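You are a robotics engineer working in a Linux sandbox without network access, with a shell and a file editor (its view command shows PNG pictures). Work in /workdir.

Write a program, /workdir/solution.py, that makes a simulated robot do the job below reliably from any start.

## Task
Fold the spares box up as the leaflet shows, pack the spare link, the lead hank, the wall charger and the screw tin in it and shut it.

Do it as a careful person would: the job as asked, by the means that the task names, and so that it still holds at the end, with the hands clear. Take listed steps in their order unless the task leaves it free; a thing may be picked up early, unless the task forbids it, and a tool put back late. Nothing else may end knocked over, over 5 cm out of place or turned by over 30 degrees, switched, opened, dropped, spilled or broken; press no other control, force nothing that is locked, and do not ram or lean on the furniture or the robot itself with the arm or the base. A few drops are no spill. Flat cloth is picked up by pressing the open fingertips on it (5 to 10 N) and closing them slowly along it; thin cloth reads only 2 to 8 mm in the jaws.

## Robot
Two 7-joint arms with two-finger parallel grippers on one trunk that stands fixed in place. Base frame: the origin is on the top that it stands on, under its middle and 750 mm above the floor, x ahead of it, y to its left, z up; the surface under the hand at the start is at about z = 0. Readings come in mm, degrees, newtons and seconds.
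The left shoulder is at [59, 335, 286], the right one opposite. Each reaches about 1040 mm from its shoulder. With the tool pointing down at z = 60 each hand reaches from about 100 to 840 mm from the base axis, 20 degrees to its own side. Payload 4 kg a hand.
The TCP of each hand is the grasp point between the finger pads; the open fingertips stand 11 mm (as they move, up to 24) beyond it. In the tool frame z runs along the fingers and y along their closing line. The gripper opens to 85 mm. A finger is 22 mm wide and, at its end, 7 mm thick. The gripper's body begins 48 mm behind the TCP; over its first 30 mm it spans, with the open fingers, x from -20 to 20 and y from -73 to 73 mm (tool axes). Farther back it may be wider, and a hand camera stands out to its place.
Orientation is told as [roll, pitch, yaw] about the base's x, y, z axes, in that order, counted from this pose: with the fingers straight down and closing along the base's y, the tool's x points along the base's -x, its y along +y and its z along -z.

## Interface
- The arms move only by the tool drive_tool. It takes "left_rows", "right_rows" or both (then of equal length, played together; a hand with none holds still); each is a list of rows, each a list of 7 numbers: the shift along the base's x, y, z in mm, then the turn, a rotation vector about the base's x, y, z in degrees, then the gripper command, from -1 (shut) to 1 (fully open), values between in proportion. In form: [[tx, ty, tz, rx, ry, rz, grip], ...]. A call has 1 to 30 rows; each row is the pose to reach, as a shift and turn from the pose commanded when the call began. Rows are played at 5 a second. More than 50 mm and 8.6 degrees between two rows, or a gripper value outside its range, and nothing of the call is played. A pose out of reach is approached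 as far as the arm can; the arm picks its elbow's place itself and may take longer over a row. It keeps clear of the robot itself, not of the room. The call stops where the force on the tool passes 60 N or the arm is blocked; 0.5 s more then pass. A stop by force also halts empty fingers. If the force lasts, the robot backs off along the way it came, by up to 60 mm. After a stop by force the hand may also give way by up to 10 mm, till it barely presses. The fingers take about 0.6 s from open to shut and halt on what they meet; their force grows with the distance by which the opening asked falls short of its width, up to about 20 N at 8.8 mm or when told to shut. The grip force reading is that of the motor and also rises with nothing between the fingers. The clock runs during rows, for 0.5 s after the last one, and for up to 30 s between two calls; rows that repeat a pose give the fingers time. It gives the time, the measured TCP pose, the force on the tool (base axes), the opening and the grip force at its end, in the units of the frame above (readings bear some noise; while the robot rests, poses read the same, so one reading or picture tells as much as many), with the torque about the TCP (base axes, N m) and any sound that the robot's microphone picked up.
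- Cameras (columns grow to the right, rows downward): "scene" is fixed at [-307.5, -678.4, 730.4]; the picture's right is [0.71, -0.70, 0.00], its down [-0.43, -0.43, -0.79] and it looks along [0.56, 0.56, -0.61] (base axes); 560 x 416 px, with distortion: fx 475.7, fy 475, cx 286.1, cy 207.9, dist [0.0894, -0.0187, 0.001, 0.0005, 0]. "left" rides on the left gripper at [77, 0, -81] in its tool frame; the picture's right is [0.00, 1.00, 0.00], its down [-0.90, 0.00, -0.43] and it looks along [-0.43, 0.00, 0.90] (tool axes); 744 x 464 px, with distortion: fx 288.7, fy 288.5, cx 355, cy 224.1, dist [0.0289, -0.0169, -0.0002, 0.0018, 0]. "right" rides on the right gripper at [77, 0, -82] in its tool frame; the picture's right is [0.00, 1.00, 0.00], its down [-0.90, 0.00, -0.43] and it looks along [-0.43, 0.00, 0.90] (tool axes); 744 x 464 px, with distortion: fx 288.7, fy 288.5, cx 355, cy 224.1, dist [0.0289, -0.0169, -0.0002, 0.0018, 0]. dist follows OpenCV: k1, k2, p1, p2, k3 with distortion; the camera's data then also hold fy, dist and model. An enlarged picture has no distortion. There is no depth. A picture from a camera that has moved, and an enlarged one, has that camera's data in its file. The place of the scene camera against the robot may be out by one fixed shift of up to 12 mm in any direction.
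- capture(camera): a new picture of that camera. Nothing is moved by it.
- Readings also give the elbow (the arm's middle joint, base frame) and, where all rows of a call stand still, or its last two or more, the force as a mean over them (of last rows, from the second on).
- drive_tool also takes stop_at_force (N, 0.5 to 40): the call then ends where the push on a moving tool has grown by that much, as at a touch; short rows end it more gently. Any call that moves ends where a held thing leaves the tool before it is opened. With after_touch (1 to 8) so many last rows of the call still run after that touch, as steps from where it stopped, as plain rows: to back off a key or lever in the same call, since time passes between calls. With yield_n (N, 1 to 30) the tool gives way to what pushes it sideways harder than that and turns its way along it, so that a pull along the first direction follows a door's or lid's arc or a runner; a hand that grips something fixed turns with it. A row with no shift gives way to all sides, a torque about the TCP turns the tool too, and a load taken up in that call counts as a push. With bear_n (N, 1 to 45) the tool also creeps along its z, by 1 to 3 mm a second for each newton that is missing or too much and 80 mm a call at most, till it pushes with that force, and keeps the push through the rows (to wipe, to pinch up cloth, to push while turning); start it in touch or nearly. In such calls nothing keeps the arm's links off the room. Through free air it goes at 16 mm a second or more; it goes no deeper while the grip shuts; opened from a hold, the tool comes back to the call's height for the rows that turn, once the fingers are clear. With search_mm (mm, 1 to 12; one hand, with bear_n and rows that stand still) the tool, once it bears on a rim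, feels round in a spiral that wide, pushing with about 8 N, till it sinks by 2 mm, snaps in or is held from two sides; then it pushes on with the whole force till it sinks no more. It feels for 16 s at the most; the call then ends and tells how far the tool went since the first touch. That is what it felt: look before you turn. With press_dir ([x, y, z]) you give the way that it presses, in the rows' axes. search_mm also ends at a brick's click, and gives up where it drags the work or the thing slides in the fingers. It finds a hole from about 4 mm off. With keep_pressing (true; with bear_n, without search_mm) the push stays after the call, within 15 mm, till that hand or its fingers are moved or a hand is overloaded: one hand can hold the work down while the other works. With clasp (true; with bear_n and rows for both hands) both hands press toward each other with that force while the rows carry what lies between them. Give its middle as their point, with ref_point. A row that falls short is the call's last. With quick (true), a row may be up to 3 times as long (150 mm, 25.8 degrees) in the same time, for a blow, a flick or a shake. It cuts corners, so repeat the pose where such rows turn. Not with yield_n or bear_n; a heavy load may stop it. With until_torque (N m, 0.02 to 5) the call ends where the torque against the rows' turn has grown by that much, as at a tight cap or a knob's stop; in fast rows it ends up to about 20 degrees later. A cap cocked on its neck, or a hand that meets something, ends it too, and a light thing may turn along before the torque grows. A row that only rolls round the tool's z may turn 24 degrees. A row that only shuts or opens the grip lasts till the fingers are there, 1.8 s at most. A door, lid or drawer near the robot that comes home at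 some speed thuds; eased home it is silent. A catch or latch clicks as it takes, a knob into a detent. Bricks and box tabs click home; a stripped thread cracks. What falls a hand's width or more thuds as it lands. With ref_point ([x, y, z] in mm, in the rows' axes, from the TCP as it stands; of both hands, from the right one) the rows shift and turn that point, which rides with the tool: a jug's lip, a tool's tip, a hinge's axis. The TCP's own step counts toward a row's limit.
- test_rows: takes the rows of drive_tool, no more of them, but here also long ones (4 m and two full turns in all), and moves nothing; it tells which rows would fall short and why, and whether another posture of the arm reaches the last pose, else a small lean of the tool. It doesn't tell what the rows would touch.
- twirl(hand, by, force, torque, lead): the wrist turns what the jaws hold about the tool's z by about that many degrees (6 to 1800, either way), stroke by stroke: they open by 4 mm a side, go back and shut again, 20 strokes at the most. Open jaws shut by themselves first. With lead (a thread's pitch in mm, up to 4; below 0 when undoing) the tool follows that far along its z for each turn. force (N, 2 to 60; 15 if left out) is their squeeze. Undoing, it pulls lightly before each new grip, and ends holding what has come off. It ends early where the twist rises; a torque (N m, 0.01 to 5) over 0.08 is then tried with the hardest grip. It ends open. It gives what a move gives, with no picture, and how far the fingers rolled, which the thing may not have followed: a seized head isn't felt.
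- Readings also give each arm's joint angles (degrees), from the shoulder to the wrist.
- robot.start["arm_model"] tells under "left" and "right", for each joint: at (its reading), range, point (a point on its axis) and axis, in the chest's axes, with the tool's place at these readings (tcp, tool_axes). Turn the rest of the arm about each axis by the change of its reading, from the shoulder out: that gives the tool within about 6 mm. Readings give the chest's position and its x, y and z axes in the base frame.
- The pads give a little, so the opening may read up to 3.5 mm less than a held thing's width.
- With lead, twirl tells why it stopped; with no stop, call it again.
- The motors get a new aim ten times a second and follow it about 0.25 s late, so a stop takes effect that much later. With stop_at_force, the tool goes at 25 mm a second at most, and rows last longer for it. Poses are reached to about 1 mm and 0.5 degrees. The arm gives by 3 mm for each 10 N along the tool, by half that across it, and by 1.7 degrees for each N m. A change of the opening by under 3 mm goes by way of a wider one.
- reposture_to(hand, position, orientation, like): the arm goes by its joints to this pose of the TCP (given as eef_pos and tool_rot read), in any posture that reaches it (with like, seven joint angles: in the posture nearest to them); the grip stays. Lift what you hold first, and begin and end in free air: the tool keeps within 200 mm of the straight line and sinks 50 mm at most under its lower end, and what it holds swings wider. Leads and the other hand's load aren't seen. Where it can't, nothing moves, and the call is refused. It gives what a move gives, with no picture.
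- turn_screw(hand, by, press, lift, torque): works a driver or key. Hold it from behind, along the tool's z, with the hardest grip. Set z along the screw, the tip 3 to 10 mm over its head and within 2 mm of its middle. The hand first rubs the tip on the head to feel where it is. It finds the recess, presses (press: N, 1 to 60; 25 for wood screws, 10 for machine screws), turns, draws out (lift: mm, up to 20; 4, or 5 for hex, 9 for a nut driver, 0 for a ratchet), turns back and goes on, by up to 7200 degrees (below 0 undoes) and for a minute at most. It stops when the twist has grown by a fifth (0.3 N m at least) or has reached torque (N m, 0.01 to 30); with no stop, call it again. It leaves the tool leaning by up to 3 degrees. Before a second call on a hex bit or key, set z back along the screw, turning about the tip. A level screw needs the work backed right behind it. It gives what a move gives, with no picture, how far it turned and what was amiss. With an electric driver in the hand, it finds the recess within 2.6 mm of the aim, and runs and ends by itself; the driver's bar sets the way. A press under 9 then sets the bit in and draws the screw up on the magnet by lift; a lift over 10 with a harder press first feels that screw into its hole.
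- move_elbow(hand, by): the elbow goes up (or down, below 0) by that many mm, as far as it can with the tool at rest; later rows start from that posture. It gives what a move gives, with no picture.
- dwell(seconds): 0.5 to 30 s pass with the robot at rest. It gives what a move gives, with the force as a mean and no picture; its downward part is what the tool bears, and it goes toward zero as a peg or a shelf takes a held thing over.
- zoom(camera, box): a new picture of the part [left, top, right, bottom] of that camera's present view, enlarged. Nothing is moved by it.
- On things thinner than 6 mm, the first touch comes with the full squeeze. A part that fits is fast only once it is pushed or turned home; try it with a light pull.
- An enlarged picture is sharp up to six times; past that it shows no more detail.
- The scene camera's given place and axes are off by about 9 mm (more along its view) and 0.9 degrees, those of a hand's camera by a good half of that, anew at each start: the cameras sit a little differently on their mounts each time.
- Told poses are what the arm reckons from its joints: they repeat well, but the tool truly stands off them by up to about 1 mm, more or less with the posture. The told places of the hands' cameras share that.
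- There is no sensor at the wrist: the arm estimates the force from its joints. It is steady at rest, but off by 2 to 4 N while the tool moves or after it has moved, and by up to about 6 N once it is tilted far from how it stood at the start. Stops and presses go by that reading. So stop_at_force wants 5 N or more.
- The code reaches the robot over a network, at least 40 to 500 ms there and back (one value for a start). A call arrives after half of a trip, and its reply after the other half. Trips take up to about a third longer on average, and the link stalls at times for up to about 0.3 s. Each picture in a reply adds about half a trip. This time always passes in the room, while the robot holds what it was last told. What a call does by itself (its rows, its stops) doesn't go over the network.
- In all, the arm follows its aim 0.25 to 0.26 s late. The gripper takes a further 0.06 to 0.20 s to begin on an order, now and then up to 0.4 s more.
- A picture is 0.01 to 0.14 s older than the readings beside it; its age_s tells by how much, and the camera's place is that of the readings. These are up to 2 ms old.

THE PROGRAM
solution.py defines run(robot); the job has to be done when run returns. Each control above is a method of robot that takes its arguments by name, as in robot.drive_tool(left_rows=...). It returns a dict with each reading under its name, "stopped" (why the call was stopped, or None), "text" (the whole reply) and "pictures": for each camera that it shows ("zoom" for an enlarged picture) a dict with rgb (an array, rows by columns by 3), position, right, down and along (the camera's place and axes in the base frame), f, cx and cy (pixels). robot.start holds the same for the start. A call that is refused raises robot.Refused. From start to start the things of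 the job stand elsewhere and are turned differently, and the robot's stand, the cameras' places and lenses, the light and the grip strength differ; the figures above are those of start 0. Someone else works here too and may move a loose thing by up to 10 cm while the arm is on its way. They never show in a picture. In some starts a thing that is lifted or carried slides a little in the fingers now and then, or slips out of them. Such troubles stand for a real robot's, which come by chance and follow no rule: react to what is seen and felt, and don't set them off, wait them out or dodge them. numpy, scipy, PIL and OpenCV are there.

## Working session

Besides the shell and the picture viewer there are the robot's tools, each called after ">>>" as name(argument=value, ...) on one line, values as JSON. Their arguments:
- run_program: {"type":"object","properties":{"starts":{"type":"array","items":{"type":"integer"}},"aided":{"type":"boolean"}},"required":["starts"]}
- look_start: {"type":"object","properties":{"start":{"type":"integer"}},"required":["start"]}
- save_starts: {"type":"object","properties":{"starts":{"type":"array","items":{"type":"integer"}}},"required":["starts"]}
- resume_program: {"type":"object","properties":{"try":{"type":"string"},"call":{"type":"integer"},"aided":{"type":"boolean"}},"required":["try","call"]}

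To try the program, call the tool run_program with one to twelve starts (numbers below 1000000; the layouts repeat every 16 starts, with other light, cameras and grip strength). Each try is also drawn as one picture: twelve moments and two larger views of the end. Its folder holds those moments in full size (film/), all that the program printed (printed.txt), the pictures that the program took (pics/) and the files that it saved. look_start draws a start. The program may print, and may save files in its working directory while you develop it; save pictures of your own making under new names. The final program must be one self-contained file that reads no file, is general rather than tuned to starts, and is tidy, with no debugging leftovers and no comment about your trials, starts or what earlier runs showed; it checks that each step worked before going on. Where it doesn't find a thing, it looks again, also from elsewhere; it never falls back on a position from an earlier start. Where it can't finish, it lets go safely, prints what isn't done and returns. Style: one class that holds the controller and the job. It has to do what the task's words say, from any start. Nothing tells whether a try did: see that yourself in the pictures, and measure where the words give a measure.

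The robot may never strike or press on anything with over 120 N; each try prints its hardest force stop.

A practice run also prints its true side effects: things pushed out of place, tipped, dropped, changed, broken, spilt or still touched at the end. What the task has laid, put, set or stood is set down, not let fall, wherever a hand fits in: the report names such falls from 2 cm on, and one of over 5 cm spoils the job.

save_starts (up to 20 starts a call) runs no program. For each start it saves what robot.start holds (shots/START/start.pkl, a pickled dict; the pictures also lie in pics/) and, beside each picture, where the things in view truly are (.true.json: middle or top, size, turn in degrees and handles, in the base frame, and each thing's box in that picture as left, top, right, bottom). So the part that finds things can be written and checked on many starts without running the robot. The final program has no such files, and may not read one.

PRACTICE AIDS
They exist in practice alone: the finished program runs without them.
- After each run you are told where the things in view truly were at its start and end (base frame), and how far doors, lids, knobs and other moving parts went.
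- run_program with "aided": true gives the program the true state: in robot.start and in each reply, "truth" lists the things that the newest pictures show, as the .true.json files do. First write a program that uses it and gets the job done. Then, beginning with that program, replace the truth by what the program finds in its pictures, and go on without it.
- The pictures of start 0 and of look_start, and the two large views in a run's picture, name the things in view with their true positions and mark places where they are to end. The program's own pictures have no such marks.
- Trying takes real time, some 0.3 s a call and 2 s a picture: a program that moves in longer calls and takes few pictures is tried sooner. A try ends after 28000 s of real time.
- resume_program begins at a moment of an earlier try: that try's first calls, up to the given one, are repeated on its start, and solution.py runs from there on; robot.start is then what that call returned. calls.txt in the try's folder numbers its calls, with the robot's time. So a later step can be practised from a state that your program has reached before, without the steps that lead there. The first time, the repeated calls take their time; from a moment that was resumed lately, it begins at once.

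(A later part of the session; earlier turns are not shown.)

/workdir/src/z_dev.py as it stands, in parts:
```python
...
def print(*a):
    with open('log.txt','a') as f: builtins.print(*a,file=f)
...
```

>>> run_program(starts=[64,66,67,68,73,74,75,79])

```text
start 64: the program ran to its end; ended at 1271 s after 534 calls; force stops 0; side effects: none; picture: runs/081_start64/film.png
truly, at the start (base frame, mm): spares box middle [169.0, -8.0, 2.0], turned -86.0 degrees; spare link middle [83.0, 185.0, 8.0], turned 21.0 degrees; spares box inside top [171.0, -8.0, 3.0], turned -86.0 degrees; lead hank middle [213.0, 215.0, 11.0], turned -23.0 degrees; wall charger middle [30.0, -215.0, 11.0], turned -66.0 degrees; spares box left lid wing middle [331.0, 109.0, 2.0], turned to 0.0 degrees (shut 90.0, open 0.0); spares box lid flap middle [411.0, 7.0, 2.0], turned to 0.0 degrees (shut 90.0, open 0.0); spares box lid middle [335.0, 3.0, 2.0], turned to -0.0 degrees (shut 90.0, open 0.0); spares box left back ear middle [246.0, 113.0, 2.0], turned to 0.0 degrees (shut 90.0, open 0.0); spares box right lid wing middle [344.0, -103.0, 2.0], turned to 0.0 degrees (shut 90.0, open 0.0); spares box back wall middle [255.0, -2.0, 2.0], turned to -0.0 degrees (shut 90.0, open 0.0); box leaflet middle [352.0, -424.0, 133.0], turned -91.0 degrees; spares box right back ear middle [261.0, -118.0, 2.0], turned to 0.0 degrees (shut 90.0, open 0.0); spares box left side middle [162.0, 107.0, 2.0], turned to 0.0 degrees (shut 90.0, open 0.0); spares box right side middle [176.0, -123.0, 2.0], turned to 0.0 degrees (shut 90.0, open 0.0)
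truly, at the end (base frame, mm): spares box middle [199.0, 34.0, 2.0], turned -90.0 degrees; spares box inside top [201.0, 34.0, 3.0], turned -90.0 degrees; spares box left lid wing middle [201.0, 127.0, 25.0], turned to 86.9 degrees (shut 90.0, open 0.0); spares box left side middle [199.0, 131.0, 21.0], turned to 89.4 degrees (shut 90.0, open 0.0); spares box lid middle [203.0, 34.0, 39.0], turned to 90.1 degrees (shut 90.0, open 0.0); spares box right lid wing middle [201.0, -58.0, 25.0], turned to 86.8 degrees (shut 90.0, open 0.0); spares box right side middle [199.0, -62.0, 21.0], turned to 89.2 degrees (shut 90.0, open 0.0); spares box wall top middle [135.0, 34.0, 40.0], turned to 91.3 degrees (shut 90.0, open 0.0); spares box right back ear middle [262.0, -40.0, 21.0], turned to 90.1 degrees (shut 90.0, open 0.0); spares box back wall middle [265.0, 35.0, 21.0], turned to 90.7 degrees (shut 90.0, open 0.0); spares box lid flap middle [143.0, 34.0, 23.0], turned to 90.7 degrees (shut 90.0, open 0.0); spares box right front ear middle [136.0, -39.0, 21.0], turned to 89.5 degrees (shut 90.0, open 0.0); spares box inner wall middle [139.0, 34.0, 21.0], turned to 87.7 degrees (shut 90.0, open 0.0); spares box front wall middle [132.0, 34.0, 21.0], turned to 89.2 degrees (shut 90.0, open 0.0); box leaflet middle [352.0, -424.0, 133.0], turned -91.0 degrees
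truly, parts that move: spares box left lid wing turns from 90 (shut) to 0 (open) degrees: 0 at the start, -0.1 to 101.4 on the way, 86.9 at the end; spares box lid flap turns from 90 (shut) to 0 (open) degrees: 0 at the start, -0.2 to 172 on the way, 90.7 at the end; spares box lid turns from 90 (shut) to 0 (open) degrees: -0 at the start, -0.3 to 90.1 on the way, 90.1 at the end; spares box left back ear turns from 90 (shut) to 0 (open) degrees: 0 at the start, -78.6 to 172 on the way, 90.1 at the end; spares box right lid wing turns from 90 (shut) to 0 (open) degrees: 0 at the start, 0 to 88.6 on the way, 86.8 at the end; spares box back wall turns from 90 (shut) to 0 (open) degrees: -0 at the start, -0.5 to 90.7 on the way, 90.7 at the end; spares box right back ear turns from 90 (shut) to 0 (open) degrees: 0 at the start, -70.8 to 172 on the way, 90.1 at the end; spares box left side turns from 90 (shut) to 0 (open) degrees: 0 at the start, 0 to 160.8 on the way, 89.4 at the end
While trying to fold the inner wall: an arm cannot reach its pose.
The box is folded, packed and shut.

start 66: the program ran to its end; ended at 1357 s after 499 calls; force stops 0; side effects: none; picture: runs/081_start66/film.png
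truly, at the start (base frame, mm): spares box middle [161.0, -3.0, 2.0], turned 91.0 degrees; spare link middle [208.0, -195.0, 8.0], turned 178.0 degrees; spares box inside top [159.0, -3.0, 3.0], turned 91.0 degrees; lead hank middle [42.0, -208.0, 11.0], turned 150.0 degrees; wall charger middle [270.0, 207.0, 11.0], turned 126.0 degrees; screw tin middle [88.0, 246.0, 9.0], turned 84.0 degrees; spares box right front ear middle [246.0, 113.0, 2.0], turned to 0.0 degrees (shut 90.0, open 0.0); spares box left front ear middle [249.0, -117.0, 2.0], turned to 0.0 degrees (shut 90.0, open 0.0); spares box inner wall middle [291.0, -1.0, 2.0], turned to 0.0 degrees (shut 90.0, open 0.0); spares box wall top middle [269.0, -2.0, 2.0], turned to -0.0 degrees (shut 90.0, open 0.0); spares box front wall middle [247.0, -2.0, 2.0], turned to -0.0 degrees (shut 90.0, open 0.0); spares box left side middle [162.0, -119.0, 2.0], turned to 0.0 degrees (shut 90.0, open 0.0); spares box right side middle [159.0, 113.0, 2.0], turned to 0.0 degrees (shut 90.0, open 0.0)
truly, at the end (base frame, mm): spares box middle [210.0, 37.0, 2.0], turned -89.0 degrees; spares box inside top [212.0, 37.0, 3.0], turned -89.0 degrees; spares box left lid wing middle [211.0, 130.0, 25.0], turned to 86.8 degrees (shut 90.0, open 0.0); spares box left side middle [208.0, 134.0, 21.0], turned to 88.9 degrees (shut 90.0, open 0.0); spares box lid middle [214.0, 37.0, 39.0], turned to 90.1 degrees (shut 90.0, open 0.0); spares box right lid wing middle [213.0, -56.0, 25.0], turned to 86.8 degrees (shut 90.0, open 0.0); spares box wall top middle [146.0, 36.0, 40.0], turned to 87.7 degrees (shut 90.0, open 0.0); spares box right side middle [211.0, -60.0, 21.0], turned to 88.9 degrees (shut 90.0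, open 0.0); spares box lid flap middle [153.0, 36.0, 23.0], turned to 91.0 degrees (shut 90.0, open 0.0); spares box right front ear middle [147.0, -37.0, 21.0], turned to 89.5 degrees (shut 90.0, open 0.0); spares box inner wall middle [150.0, 36.0, 21.0], turned to 91.2 degrees (shut 90.0, open 0.0); spares box right back ear middle [274.0, -37.0, 21.0], turned to 90.1 degrees (shut 90.0, open 0.0); spares box back wall middle [276.0, 38.0, 21.0], turned to 90.7 degrees (shut 90.0, open 0.0); spares box front wall middle [143.0, 36.0, 21.0], turned to 89.2 degrees (shut 90.0, open 0.0)
truly, parts that move: spares box right front ear turns from 90 (shut) to 0 (open) degrees: 0 at the start, -77 to 162.7 on the way, 89.5 at the end; spares box left front ear turns from 90 (shut) to 0 (open) degrees: 0 at the start, -77.7 to 161.5 on the way, 89.5 at the end; spares box inner wall turns from 90 (shut) to 0 (open) degrees: 0 at the start, 0 to 151.3 on the way, 91.2 at the end; spares box wall top turns from 90 (shut) to 0 (open) degrees: -0 at the start, -0 to 89.6 on the way, 87.7 at the end; spares box front wall turns from 90 (shut) to 0 (open) degrees: -0 at the start, -0.2 to 90.8 on the way, 89.2 at the end; spares box left side turns from 90 (shut) to 0 (open) degrees: 0 at the start, 0 to 160.5 on the way, 88.9 at the end; spares box right side turns from 90 (shut) to 0 (open) degrees: 0 at the start, 0 to 160.4 on the way, 88.9 at the end; spares box right back ear turns from 90 (shut) to 0 (open) degrees: 0 at the start, -77 to 171 on the way, 90.1 at the end
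The box is folded, packed and shut.

start 67: the program ran to its end; ended at 1415 s after 545 calls; force stops 0; side effects: none; picture: runs/081_start67/film.png
truly, at the start (base frame, mm): spares box middle [166.0, -21.0, 2.0], turned 86.0 degrees; spare link middle [236.0, -241.0, 8.0], turned 164.0 degrees; spares box inside top [165.0, -21.0, 3.0], turned 86.0 degrees; lead hank middle [43.0, -215.0, 11.0], turned 146.0 degrees; wall charger middle [152.0, 163.0, 11.0], turned 111.0 degrees; screw tin middle [73.0, 227.0, 9.0], turned 84.0 degrees; spares box right front ear middle [262.0, 87.0, 2.0], turned to 0.0 degrees (shut 90.0, open 0.0); spares box inner wall middle [296.0, -31.0, 2.0], turned to 0.0 degrees (shut 90.0, open 0.0); spares box wall top middle [274.0, -30.0, 2.0], turned to -0.0 degrees (shut 90.0, open 0.0); spares box front wall middle [252.0, -28.0, 2.0], turned to -0.0 degrees (shut 90.0, open 0.0); spares box right side middle [175.0, 94.0, 2.0], turned to 0.0 degrees (shut 90.0, open 0.0); spares box left front ear middle [244.0, -143.0, 2.0], turned to 0.0 degrees (shut 90.0, open 0.0); spares box right back ear middle [91.0, 100.0, 2.0], turned to 0.0 degrees (shut 90.0, open 0.0)
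truly, at the end (base frame, mm): spares box middle [207.0, 36.0, 2.0], turned -90.0 degrees; spares box inside top [209.0, 36.0, 3.0], turned -90.0 degrees; spares box left lid wing middle [209.0, 128.0, 25.0], turned to 86.9 degrees (shut 90.0, open 0.0); spares box left side middle [207.0, 132.0, 21.0], turned to 89.3 degrees (shut 90.0, open 0.0); spares box lid middle [212.0, 36.0, 39.0], turned to 89.8 degrees (shut 90.0, open 0.0); spares box right lid wing middle [210.0, -57.0, 25.0], turned to 86.9 degrees (shut 90.0, open 0.0); spares box right side middle [208.0, -61.0, 21.0], turned to 89.3 degrees (shut 90.0, open 0.0); spares box wall top middle [144.0, 35.0, 39.0], turned to 92.1 degrees (shut 90.0, open 0.0); spares box lid flap middle [151.0, 35.0, 24.0], turned to 90.5 degrees (shut 90.0, open 0.0); spares box right back ear middle [271.0, -39.0, 21.0], turned to 90.1 degrees (shut 90.0, open 0.0); spares box right front ear middle [144.0, -38.0, 21.0], turned to 89.5 degrees (shut 90.0, open 0.0); spares box back wall middle [274.0, 36.0, 21.0], turned to 90.7 degrees (shut 90.0, open 0.0); spares box inner wall middle [148.0, 35.0, 21.0], turned to 86.8 degrees (shut 90.0, open 0.0); spares box front wall middle [140.0, 35.0, 21.0], turned to 89.2 degrees (shut 90.0, open 0.0); box leaflet middle [-113.0, 340.0, 133.0], turned 94.0 degrees
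truly, parts that move: spares box right front ear turns from 90 (shut) to 0 (open) degrees: 0 at the start, -57.6 to 164.4 on the way, 89.5 at the end; spares box inner wall turns from 90 (shut) to 0 (open) degrees: 0 at the start, 0 to 152.1 on the way, 86.8 at the end; spares box wall top turns from 90 (shut) to 0 (open) degrees: -0 at the start, -0 to 94.5 on the way, 92.1 at the end; spares box front wall turns from 90 (shut) to 0 (open) degrees: -0 at the start, -0.4 to 90.8 on the way, 89.2 at the end; spares box right side turns from 90 (shut) to 0 (open) degrees: 0 at the start, 0 to 155.6 on the way, 89.3 at the end; spares box left front ear turns from 90 (shut) to 0 (open) degrees: 0 at the start, -76.7 to 161.6 on the way, 89.5 at the end; spares box right back ear turns from 90 (shut) to 0 (open) degrees: 0 at the start, -57.6 to 172 on the way, 90.1 at the end; spares box right lid wing turns from 90 (shut) to 0 (open) degrees: 0 at the start, -0.2 to 100.4 on the way, 86.9 at the end
While trying to pack the screw tin: the screw tin is no longer where it was seen.
The box is folded, packed and shut.

start 68: the program ran to its end; ended at 1384 s after 529 calls; force stops 0; side effects: none; picture: runs/081_start68/film.png
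truly, at the start (base frame, mm): spares box middle [197.0, -7.0, 2.0], turned -102.0 degrees; spare link middle [16.0, 170.0, 8.0], turned 26.0 degrees; lead hank middle [154.0, 215.0, 11.0], turned -15.0 degrees; screw tin middle [186.0, -190.0, 9.0], turned -91.0 degrees; spares box left lid wing middle [384.0, 61.0, 2.0], turned to 0.0 degrees (shut 90.0, open 0.0); spares box right lid wing middle [340.0, -146.0, 2.0], turned to 0.0 degrees (shut 90.0, open 0.0); spares box lid flap middle [434.0, -58.0, 2.0], turned to 0.0 degrees (shut 90.0, open 0.0); spares box left back ear middle [304.0, 88.0, 2.0], turned to 0.0 degrees (shut 90.0, open 0.0); spares box lid middle [360.0, -42.0, 2.0], turned to -0.0 degrees (shut 90.0, open 0.0); box leaflet middle [357.0, -409.0, 133.0], turned -82.0 degrees; spares box right back ear middle [256.0, -138.0, 2.0], turned to 0.0 degrees (shut 90.0, open 0.0); spares box left side middle [221.0, 106.0, 2.0], turned to 0.0 degrees (shut 90.0, open 0.0); spares box back wall middle [281.0, -25.0, 2.0], turned to -0.0 degrees (shut 90.0, open 0.0); spares box right side middle [173.0, -120.0, 2.0], turned to 0.0 degrees (shut 90.0, open 0.0); spares box left front ear middle [137.0, 124.0, 2.0], turned to 0.0 degrees (shut 90.0, open 0.0); spares box front wall middle [113.0, 11.0, 2.0], turned to -0.0 degrees (shut 90.0, open 0.0)
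truly, at the end (base frame, mm): spares box middle [199.0, 35.0, 2.0], turned -89.0 degrees; spares box inside top [201.0, 35.0, 3.0], turned -89.0 degrees; spares box left lid wing middle [200.0, 128.0, 25.0], turned to 86.8 degrees (shut 90.0, open 0.0); spares box left side middle [198.0, 132.0, 21.0], turned to 88.9 degrees (shut 90.0, open 0.0); spares box lid middle [204.0, 35.0, 39.0], turned to 90.0 degrees (shut 90.0, open 0.0); spares box right lid wing middle [203.0, -58.0, 25.0], turned to 86.9 degrees (shut 90.0, open 0.0); spares box right side middle [201.0, -62.0, 21.0], turned to 89.3 degrees (shut 90.0, open 0.0); spares box wall top middle [136.0, 34.0, 40.0], turned to 87.9 degrees (shut 90.0, open 0.0); spares box right back ear middle [263.0, -39.0, 21.0], turned to 90.7 degrees (shut 90.0, open 0.0); spares box back wall middle [266.0, 36.0, 21.0], turned to 90.7 degrees (shut 90.0, open 0.0); spares box lid flap middle [143.0, 34.0, 23.0], turned to 91.3 degrees (shut 90.0, open 0.0); spares box right front ear middle [137.0, -39.0, 21.0], turned to 89.5 degrees (shut 90.0, open 0.0); spares box inner wall middle [140.0, 34.0, 21.0], turned to 91.0 degrees (shut 90.0, open 0.0); spares box front wall middle [132.0, 34.0, 21.0], turned to 89.2 degrees (shut 90.0, open 0.0); box leaflet middle [357.0, -409.0, 133.0], turned -82.0 degrees
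truly, parts that move: spares box left lid wing turns from 90 (shut) to 0 (open) degrees: 0 at the start, 0 to 96.7 on the way, 86.8 at the end; spares box right lid wing turns from 90 (shut) to 0 (open) degrees: 0 at the start, 0 to 94.3 on the way, 86.9 at the end; spares box lid flap turns from 90 (shut) to 0 (open) degrees: 0 at the start, 0 to 172 on the way, 91.3 at the end; spares box left back ear turns from 90 (shut) to 0 (open) degrees: 0 at the start, -78.5 to 172 on the way, 90.4 at the end; spares box lid turns from 90 (shut) to 0 (open) degrees: -0 at the start, -0.3 to 90 on the way, 90 at the end; spares box right back ear turns from 90 (shut) to 0 (open) degrees: 0 at the start, -70.7 to 172 on the way, 90.7 at the end; spares box left side turns from 90 (shut) to 0 (open) degrees: 0 at the start, 0 to 160.8 on the way, 88.9 at the end; spares box back wall turns from 90 (shut) to 0 (open) degrees: -0 at the start, -0.5 to 90.7 on the way, 90.7 at the end
The box is folded, packed and shut.

start 73: the program ran to its end; ended at 1369 s after 546 calls; force stops 0; side effects: none; picture: runs/081_start73/film.png
truly, at the start (base frame, mm): spares box middle [200.0, -16.0, 2.0], turned -96.0 degrees; spare link middle [132.0, 222.0, 8.0], turned 3.0 degrees; spares box inside top [201.0, -16.0, 3.0], turned -96.0 degrees; lead hank middle [270.0, 171.0, 11.0], turned -3.0 degrees; wall charger middle [55.0, -198.0, 11.0], turned -120.0 degrees; box leaflet middle [368.0, -372.0, 133.0], turned -87.0 degrees; spares box left lid wing middle [379.0, 72.0, 2.0], turned to 0.0 degrees (shut 90.0, open 0.0); spares box left back ear middle [296.0, 90.0, 2.0], turned to 0.0 degrees (shut 90.0, open 0.0); spares box right lid wing middle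 [357.0, -139.0, 2.0], turned to 0.0 degrees (shut 90.0, open 0.0); spares box lid middle [365.0, -33.0, 2.0], turned to -0.0 degrees (shut 90.0, open 0.0); spares box back wall middle [285.0, -25.0, 2.0], turned to -0.0 degrees (shut 90.0, open 0.0); spares box lid flap middle [441.0, -41.0, 2.0], turned to 0.0 degrees (shut 90.0, open 0.0); spares box right back ear middle [272.0, -140.0, 2.0], turned to 0.0 degrees (shut 90.0, open 0.0); spares box left side middle [212.0, 99.0, 2.0], turned to 0.0 degrees (shut 90.0, open 0.0); spares box right side middle [188.0, -131.0, 2.0], turned to 0.0 degrees (shut 90.0, open 0.0); spares box left front ear middle [125.0, 108.0, 2.0], turned to 0.0 degrees (shut 90.0, open 0.0)
truly, at the end (base frame, mm): spares box middle [200.0, 36.0, 2.0], turned -90.0 degrees; spares box inside top [202.0, 36.0, 3.0], turned -90.0 degrees; spares box left lid wing middle [202.0, 128.0, 25.0], turned to 86.8 degrees (shut 90.0, open 0.0); spares box left side middle [200.0, 133.0, 21.0], turned to 88.8 degrees (shut 90.0, open 0.0); spares box lid middle [205.0, 36.0, 39.0], turned to 89.9 degrees (shut 90.0, open 0.0); spares box right lid wing middle [203.0, -57.0, 25.0], turned to 86.9 degrees (shut 90.0, open 0.0); spares box right side middle [201.0, -61.0, 21.0], turned to 89.5 degrees (shut 90.0, open 0.0); spares box wall top middle [137.0, 35.0, 40.0], turned to 87.4 degrees (shut 90.0, open 0.0); box leaflet middle [368.0, -372.0, 133.0], turned -87.0 degrees; spares box right back ear middle [264.0, -39.0, 21.0], turned to 90.1 degrees (shut 90.0, open 0.0); spares box lid flap middle [144.0, 35.0, 23.0], turned to 90.5 degrees (shut 90.0, open 0.0); spares box back wall middle [267.0, 36.0, 21.0], turned to 90.7 degrees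 (shut 90.0, open 0.0); spares box inner wall middle [141.0, 35.0, 21.0], turned to 91.6 degrees (shut 90.0, open 0.0); spares box right front ear middle [137.0, -38.0, 21.0], turned to 89.5 degrees (shut 90.0, open 0.0); spares box front wall middle [134.0, 35.0, 21.0], turned to 89.2 degrees (shut 90.0, open 0.0)
truly, parts that move: spares box left lid wing turns from 90 (shut) to 0 (open) degrees: 0 at the start, 0 to 99 on the way, 86.8 at the end; spares box left back ear turns from 90 (shut) to 0 (open) degrees: 0 at the start, -71.2 to 172 on the way, 90.1 at the end; spares box right lid wing turns from 90 (shut) to 0 (open) degrees: 0 at the start, 0 to 95.6 on the way, 86.9 at the end; spares box lid turns from 90 (shut) to 0 (open) degrees: -0 at the start, -0.2 to 89.9 on the way, 89.9 at the end; spares box back wall turns from 90 (shut) to 0 (open) degrees: -0 at the start, -0.3 to 90.7 on the way, 90.7 at the end; spares box lid flap turns from 90 (shut) to 0 (open) degrees: 0 at the start, 0 to 172 on the way, 90.5 at the end; spares box right back ear turns from 90 (shut) to 0 (open) degrees: 0 at the start, -73.1 to 172 on the way, 90.1 at the end; spares box left side turns from 90 (shut) to 0 (open) degrees: 0 at the start, 0 to 159.7 on the way, 88.8 at the end
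The box is folded, packed and shut.

start 74: the program ran to its end; ended at 1494 s after 600 calls; force stops 1, the hardest at 64 N; side effects: none; picture: runs/081_start74/film.png
truly, at the start (base frame, mm): spares box middle [136.0, -2.0, 2.0], turned 92.0 degrees; spare link middle [177.0, -259.0, 8.0], turned -150.0 degrees; spares box inside top [134.0, -2.0, 3.0], turned 92.0 degrees; lead hank middle [41.0, -251.0, 11.0], turned 178.0 degrees; wall charger middle [218.0, 193.0, 11.0], turned 129.0 degrees; screw tin middle [133.0, 185.0, 9.0], turned 99.0 degrees; spares box inner wall middle [266.0, 2.0, 2.0], turned to 0.0 degrees (shut 90.0, open 0.0); spares box right front ear middle [219.0, 116.0, 2.0], turned to 0.0 degrees (shut 90.0, open 0.0); spares box wall top middle [244.0, 1.0, 2.0], turned to -0.0 degrees (shut 90.0, open 0.0); spares box front wall middle [222.0, 0.0, 2.0], turned to -0.0 degrees (shut 90.0, open 0.0); spares box left front ear middle [226.0, -115.0, 2.0], turned to 0.0 degrees (shut 90.0, open 0.0)
truly, at the end (base frame, mm): spares box middle [216.0, 37.0, 2.0], turned -88.0 degrees; spares box inside top [217.0, 37.0, 3.0], turned -88.0 degrees; spares box left lid wing middle [215.0, 130.0, 25.0], turned to 86.9 degrees (shut 90.0, open 0.0); spares box left side middle [212.0, 134.0, 21.0], turned to 89.4 degrees (shut 90.0, open 0.0); spares box lid middle [221.0, 37.0, 39.0], turned to 91.3 degrees (shut 90.0, open 0.0); spares box right lid wing middle [222.0, -56.0, 25.0], turned to 86.9 degrees (shut 90.0, open 0.0); spares box wall top middle [152.0, 35.0, 39.0], turned to 93.3 degrees (shut 90.0, open 0.0); spares box right side middle [219.0, -60.0, 21.0], turned to 89.4 degrees (shut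 90.0, open 0.0); spares box lid flap middle [160.0, 35.0, 24.0], turned to 88.6 degrees (shut 90.0, open 0.0); spares box right front ear middle [155.0, -39.0, 21.0], turned to 89.5 degrees (shut 90.0, open 0.0); spares box inner wall middle [156.0, 35.0, 21.0], turned to 85.6 degrees (shut 90.0, open 0.0); spares box front wall middle [149.0, 34.0, 21.0], turned to 89.2 degrees (shut 90.0, open 0.0); spares box back wall middle [282.0, 39.0, 21.0], turned to 89.2 degrees (shut 90.0, open 0.0); spares box right back ear middle [282.0, -36.0, 21.0], turned to 89.4 degrees (shut 90.0, open 0.0)
truly, parts that move: spares box inner wall turns from 90 (shut) to 0 (open) degrees: 0 at the start, 0 to 153.8 on the way, 85.6 at the end; spares box right front ear turns from 90 (shut) to 0 (open) degrees: 0 at the start, -74.5 to 164.7 on the way, 89.5 at the end; spares box wall top turns from 90 (shut) to 0 (open) degrees: -0 at the start, -0 to 93.5 on the way, 93.3 at the end; spares box front wall turns from 90 (shut) to 0 (open) degrees: -0 at the start, -0.2 to 90.8 on the way, 89.2 at the end; spares box left front ear turns from 90 (shut) to 0 (open) degrees: 0 at the start, -72 to 162.2 on the way, 89.5 at the end; spares box left side turns from 90 (shut) to 0 (open) degrees: 0 at the start, 0 to 159.7 on the way, 89.4 at the end; spares box left back ear turns from 90 (shut) to 0 (open) degrees: 0 at the start, -71.9 to 172 on the way, 89.4 at the end; spares box back wall turns from 90 (shut) to 0 (open) degrees: -0 at the start, -2.5 to 89.7 on the way, 89.2 at the end
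While trying to shut the lid: stopped in row 5 (left hand): the force on the tool passed its limit at 64 N (the readings are from after the stop); the commanded pose is now the measured one.
The box is folded, packed and shut.

start 75: the program ran to its end; ended at 1215 s after 515 calls; force stops 0; side effects: none; picture: runs/081_start75/film.png
truly, at the start (base frame, mm): spares box middle [146.0, 15.0, 2.0], turned -83.0 degrees; spare link middle [42.0, 173.0, 8.0], turned 7.0 degrees; spares box inside top [148.0, 15.0, 3.0], turned -83.0 degrees; lead hank middle [166.0, 214.0, 11.0], turned -7.0 degrees; wall charger middle [105.0, -193.0, 11.0], turned -102.0 degrees; screw tin middle [182.0, -175.0, 9.0], turned -86.0 degrees; box leaflet middle [359.0, -401.0, 133.0], turned -93.0 degrees; spares box right lid wing middle [327.0, -69.0, 2.0], turned to 0.0 degrees (shut 90.0, open 0.0); spares box left lid wing middle [301.0, 141.0, 2.0], turned to 0.0 degrees (shut 90.0, open 0.0); spares box lid flap middle [387.0, 45.0, 2.0], turned to 0.0 degrees (shut 90.0, open 0.0); spares box right back ear middle [245.0, -89.0, 2.0], turned to 0.0 degrees (shut 90.0, open 0.0); spares box lid middle [311.0, 36.0, 2.0], turned to -0.0 degrees (shut 90.0, open 0.0); spares box left back ear middle [216.0, 140.0, 2.0], turned to 0.0 degrees (shut 90.0, open 0.0); spares box back wall middle [232.0, 26.0, 2.0], turned to -0.0 degrees (shut 90.0, open 0.0); spares box right side middle [161.0, -100.0, 2.0], turned to 0.0 degrees (shut 90.0, open 0.0); spares box left side middle [132.0, 130.0, 2.0], turned to 0.0 degrees (shut 90.0, open 0.0)
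truly, at the end (base frame, mm): spares box middle [210.0, 34.0, 2.0], turned -88.0 degrees; spares box inside top [211.0, 34.0, 3.0], turned -88.0 degrees; spares box left lid wing middle [209.0, 127.0, 25.0], turned to 86.8 degrees (shut 90.0, open 0.0); spares box left side middle [207.0, 130.0, 21.0], turned to 89.1 degrees (shut 90.0, open 0.0); spares box lid middle [214.0, 34.0, 39.0], turned to 90.2 degrees (shut 90.0, open 0.0); spares box right lid wing middle [214.0, -59.0, 25.0], turned to 86.9 degrees (shut 90.0, open 0.0); spares box right side middle [212.0, -63.0, 21.0], turned to 89.4 degrees (shut 90.0, open 0.0); spares box wall top middle [146.0, 32.0, 40.0], turned to 90.1 degrees (shut 90.0, open 0.0); spares box lid flap middle [153.0, 32.0, 23.0], turned to 90.9 degrees (shut 90.0, open 0.0); spares box right front ear middle [148.0, -41.0, 21.0], turned to 89.5 degrees (shut 90.0, open 0.0); spares box right back ear middle [275.0, -40.0, 21.0], turned to 90.1 degrees (shut 90.0, open 0.0); spares box back wall middle [276.0, 35.0, 21.0], turned to 90.7 degrees (shut 90.0, open 0.0); spares box inner wall middle [150.0, 32.0, 21.0], turned to 88.9 degrees (shut 90.0, open 0.0); spares box front wall middle [143.0, 32.0, 21.0], turned to 89.2 degrees (shut 90.0, open 0.0); box leaflet middle [359.0, -401.0, 133.0], turned -93.0 degrees
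truly, parts that move: spares box right lid wing turns from 90 (shut) to 0 (open) degrees: 0 at the start, 0 to 99.8 on the way, 86.9 at the end; spares box left lid wing turns from 90 (shut) to 0 (open) degrees: 0 at the start, 0 to 93.7 on the way, 86.8 at the end; spares box lid flap turns from 90 (shut) to 0 (open) degrees: 0 at the start, 0 to 172 on the way, 90.9 at the end; spares box right back ear turns from 90 (shut) to 0 (open) degrees: 0 at the start, -76.8 to 172 on the way, 90.1 at the end; spares box lid turns from 90 (shut) to 0 (open) degrees: -0 at the start, -0.2 to 90.2 on the way, 90.2 at the end; spares box left back ear turns from 90 (shut) to 0 (open) degrees: 0 at the start, -78.2 to 172 on the way, 90.1 at the end; spares box back wall turns from 90 (shut) to 0 (open) degrees: -0 at the start, -0.4 to 90.7 on the way, 90.7 at the end; spares box right side turns from 90 (shut) to 0 (open) degrees: 0 at the start, 0 to 160.4 on the way, 89.4 at the end
The box is folded, packed and shut.

start 79: the program ran to its end; ended at 1248 s after 541 calls; force stops 0; side effects: none; picture: runs/081_start79/film.png
truly, at the start (base frame, mm): spares box middle [132.0, -29.0, 2.0], turned -94.0 degrees; spare link middle [33.0, 184.0, 8.0], turned -26.0 degrees; spares box inside top [133.0, -29.0, 3.0], turned -94.0 degrees; lead hank middle [203.0, 221.0, 11.0], turned 17.0 degrees; wall charger middle [104.0, -230.0, 11.0], turned -107.0 degrees; screw tin middle [194.0, -264.0, 9.0], turned -56.0 degrees; box leaflet middle [370.0, -400.0, 133.0], turned -91.0 degrees; spares box right lid wing middle [293.0, -146.0, 2.0], turned to 0.0 degrees (shut 90.0, open 0.0); spares box right back ear middle [208.0, -150.0, 2.0],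 turned to 0.0 degrees (shut 90.0, open 0.0); spares box lid flap middle [373.0, -46.0, 2.0], turned to 0.0 degrees (shut 90.0, open 0.0); spares box lid middle [297.0, -40.0, 2.0], turned to -0.0 degrees (shut 90.0, open 0.0); spares box left lid wing middle [307.0, 65.0, 2.0], turned to 0.0 degrees (shut 90.0, open 0.0); spares box back wall middle [217.0, -35.0, 2.0], turned to -0.0 degrees (shut 90.0, open 0.0); spares box left back ear middle [224.0, 80.0, 2.0], turned to 0.0 degrees (shut 90.0, open 0.0); spares box right side middle [124.0, -144.0, 2.0], turned to 0.0 degrees (shut 90.0, open 0.0); spares box left side middle [139.0, 86.0, 2.0], turned to 0.0 degrees (shut 90.0, open 0.0)
truly, at the end (base frame, mm): spares box middle [199.0, 36.0, 2.0], turned -89.0 degrees; spares box inside top [200.0, 36.0, 3.0], turned -89.0 degrees; spares box left lid wing middle [199.0, 129.0, 25.0], turned to 86.7 degrees (shut 90.0, open 0.0); spares box left side middle [197.0, 133.0, 21.0], turned to 88.8 degrees (shut 90.0, open 0.0); spares box lid middle [203.0, 36.0, 39.0], turned to 89.8 degrees (shut 90.0, open 0.0); spares box right lid wing middle [202.0, -56.0, 25.0], turned to 86.9 degrees (shut 90.0, open 0.0); spares box right side middle [200.0, -60.0, 21.0], turned to 89.3 degrees (shut 90.0, open 0.0); spares box wall top middle [135.0, 35.0, 40.0], turned to 88.3 degrees (shut 90.0, open 0.0); spares box right back ear middle [263.0, -38.0, 21.0], turned to 90.1 degrees (shut 90.0, open 0.0); spares box back wall middle [265.0, 37.0, 21.0], turned to 90.7 degrees (shut 90.0, open 0.0); spares box lid flap middle [142.0, 35.0, 24.0], turned to 90.5 degrees (shut 90.0, open 0.0); spares box right front ear middle [137.0, -38.0, 21.0], turned to 89.5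 degrees (shut 90.0, open 0.0); spares box inner wall middle [139.0, 35.0, 21.0], turned to 90.6 degrees (shut 90.0, open 0.0); spares box front wall middle [132.0, 35.0, 21.0], turned to 89.2 degrees (shut 90.0, open 0.0); box leaflet middle [370.0, -400.0, 133.0], turned -91.0 degrees
truly, parts that move: spares box right lid wing turns from 90 (shut) to 0 (open) degrees: 0 at the start, 0 to 97.2 on the way, 86.9 at the end; spares box right back ear turns from 90 (shut) to 0 (open) degrees: 0 at the start, -72.1 to 172 on the way, 90.1 at the end; spares box lid flap turns from 90 (shut) to 0 (open) degrees: 0 at the start, 0 to 172 on the way, 90.5 at the end; spares box lid turns from 90 (shut) to 0 (open) degrees: -0 at the start, -0.2 to 89.8 on the way, 89.8 at the end; spares box left lid wing turns from 90 (shut) to 0 (open) degrees: 0 at the start, 0 to 89.9 on the way, 86.7 at the end; spares box back wall turns from 90 (shut) to 0 (open) degrees: -0 at the start, -0.5 to 90.7 on the way, 90.7 at the end; spares box left back ear turns from 90 (shut) to 0 (open) degrees: 0 at the start, -71.9 to 172 on the way, 90.1 at the end; spares box right side turns from 90 (shut) to 0 (open) degrees: 0 at the start, 0 to 159.9 on the way, 89.3 at the end
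While trying to pack the screw tin: the hand has lost what it held.
The box is folded, packed and shut.
```

View /workdir/runs/081_start74/film.png

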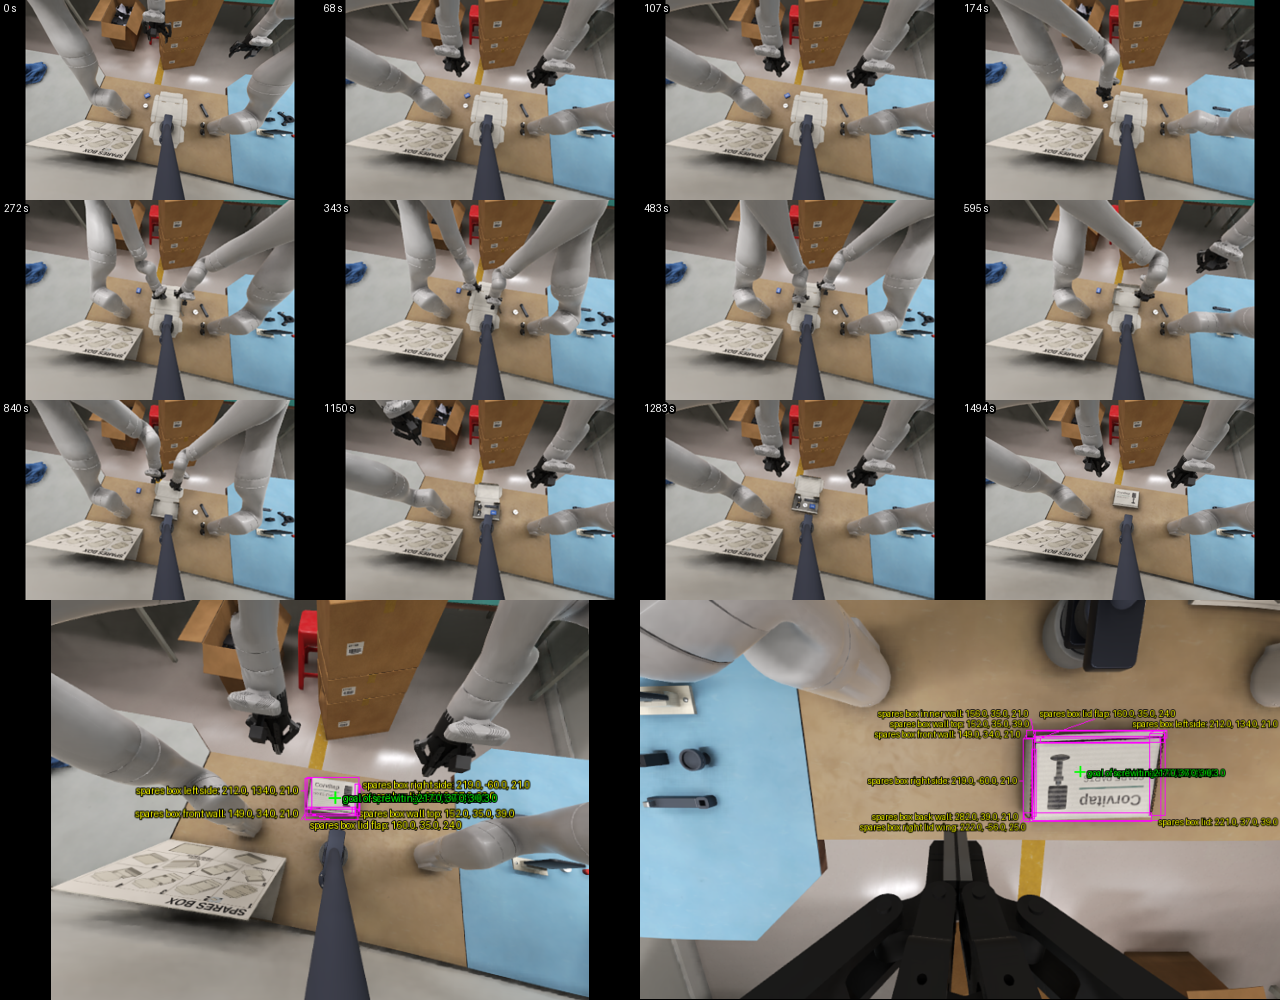

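View /workdir/runs/081_start79/film.png

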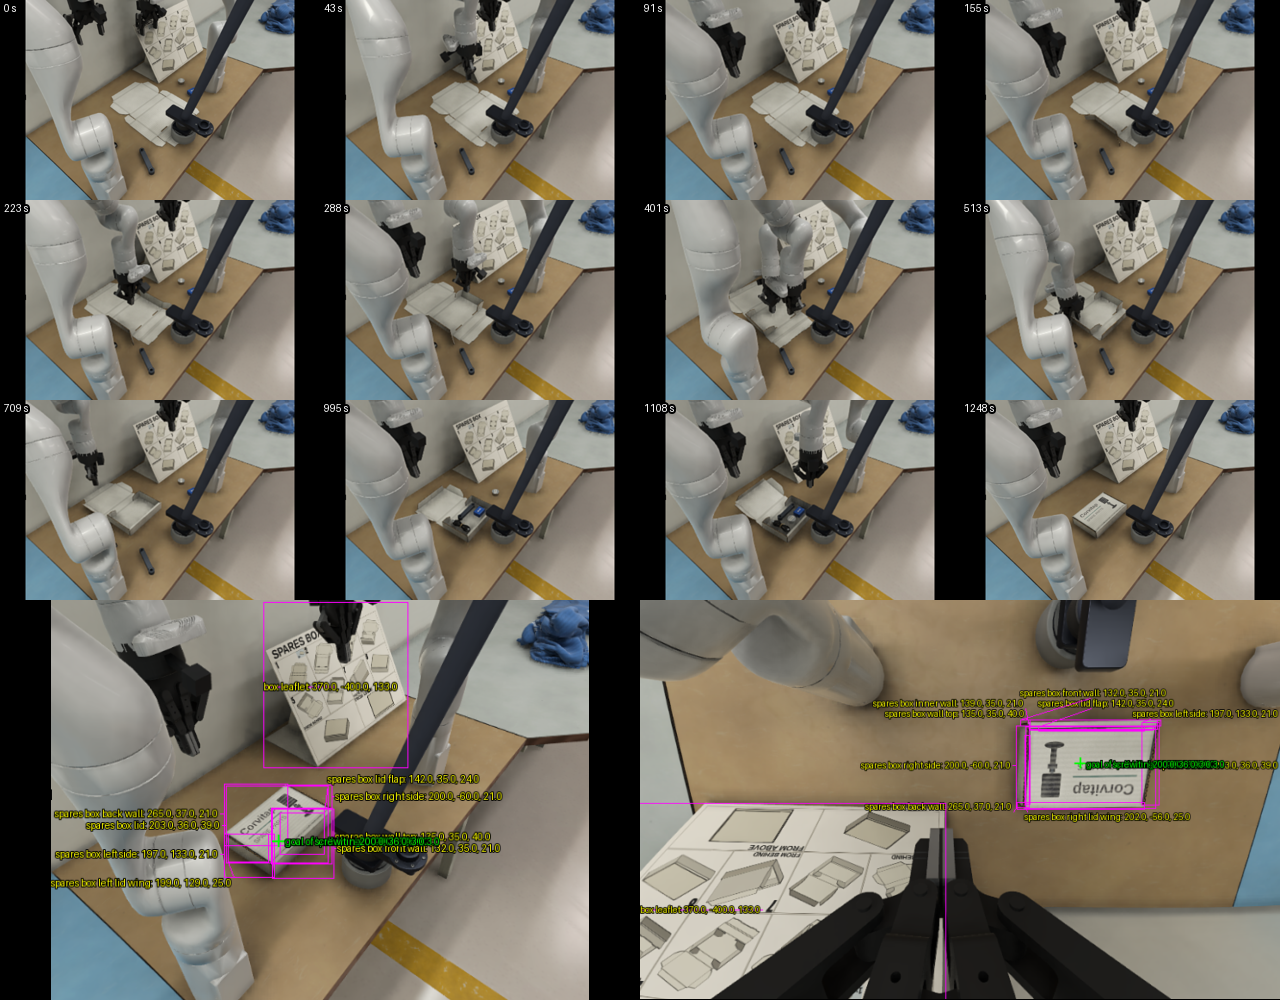

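```bash
cd /workdir/runs/081_start74; ls; ls pics | wc -l; ls pics | tail -20; tail -n 75 calls.txt | cut -c1-200
```

```text
calls.txt
film
film.png
pics
printed.txt
solution.py
342
617_right.json
617_right.png
629_left.json
629_left.png
630_right.json
630_right.png
631_zoom.json
631_zoom.png
632_zoom.json
632_zoom.png
635_right.json
635_right.png
649_left.json
649_left.png
650_right.json
650_right.png
651_zoom.json
651_zoom.png
652_zoom.json
652_zoom.png
526 1369.1 s drive_tool
527 1369.2 s capture
528 1370.5 s drive_tool
529 1371.9 s drive_tool
530 1374.3 s drive_tool
531 1375.6 s drive_tool
532 1378.0 s drive_tool
533 1381.3 s reposture_to
534 1383.2 s reposture_to
535 1383.3 s capture
536 1383.5 s capture
537 1383.7 s zoom
538 1383.9 s zoom
539 1388.7 s reposture_to
540 1389.8 s drive_tool
541 1389.9 s capture
542 1392.0 s drive_tool
543 1392.8 s drive_tool
544 1395.2 s reposture_to
545 1397.2 s drive_tool
546 1401.9 s drive_tool
547 1403.1 s drive_tool
548 1404.7 s drive_tool
549 1408.0 s drive_tool
550 1410.0 s drive_tool
551 1412.8 s drive_tool
552 1414.6 s drive_tool
553 1416.2 s drive_tool
554 1419.0 s drive_tool
555 1420.9 s drive_tool
556 1423.8 s reposture_to
557 1425.8 s drive_tool
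558 1428.0 s reposture_to
559 1428.1 s capture
560 1428.3 s capture
561 1428.5 s zoom
562 1428.7 s zoom
563 1433.1 s reposture_to
564 1434.2 s drive_tool
565 1434.3 s capture
566 1436.4 s drive_tool
567 1437.2 s drive_tool
568 1439.8 s reposture_to
569 1441.2 s drive_tool
570 1443.8 s drive_tool
571 1445.4 s drive_tool
572 1447.0 s drive_tool
573 1448.5 s drive_tool
574 1449.9 s drive_tool
575 1452.4 s reposture_to
576 1455.5 s reposture_to
577 1455.7 s capture
578 1455.9 s capture
579 1456.1 s zoom
580 1456.3 s zoom
581 1460.5 s reposture_to
582 1461.5 s drive_tool
583 1461.6 s capture
584 1463.7 s drive_tool
585 1464.5 s drive_tool
586 1467.1 s reposture_to
587 1468.5 s drive_tool
588 1471.1 s drive_tool
589 1472.8 s drive_tool
590 1474.8 s drive_tool
591 1476.4 s drive_tool
592 1477.8 s drive_tool
593 1480.4 s reposture_to
594 1481.8 s drive_tool
595 1484.8 s reposture_to
596 1493.4 s dwell
597 1493.6 s capture
598 1493.8 s capture
599 1494.0 s zoom
600 1494.2 s zoom
```

```bash
cd /workdir/runs; python3 - <<'E'
import glob
from PIL import Image, ImageDraw
z=sorted(glob.glob('081_start74/pics/*_zoom.png'))[-14:]
W,H=400,280
im=Image.new('RGB',(W*4,H*4))
for k,f in enumerate(z):
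    a=Image.open(f); a.thumbnail((W,H)); im.paste(a,((k%4)*W,(k//4)*H)); ImageDraw.Draw(im).text(((k%4)*W+3,(k//4)*H+3),f.split('/')[-1],fill=(255,255,0))
im.save('/workdir/dev/m74.png')
z=[sorted(glob.glob(f'081_start{s}/pics/*_zoom.png'))[-2:] for s in (74,79)]
im=Image.new('RGB',(1500,1000))
for r,p in enumerate(z):
    for c,f in enumerate(p):
        a=Image.open(f); print(a.size); a.thumbnail((750,500)); im.paste(a,(c*750,r*500))
im.save('/workdir/dev/m74b.png')
E
```

```text
(744, 462)
(744, 462)
(744, 462)
(744, 462)
```

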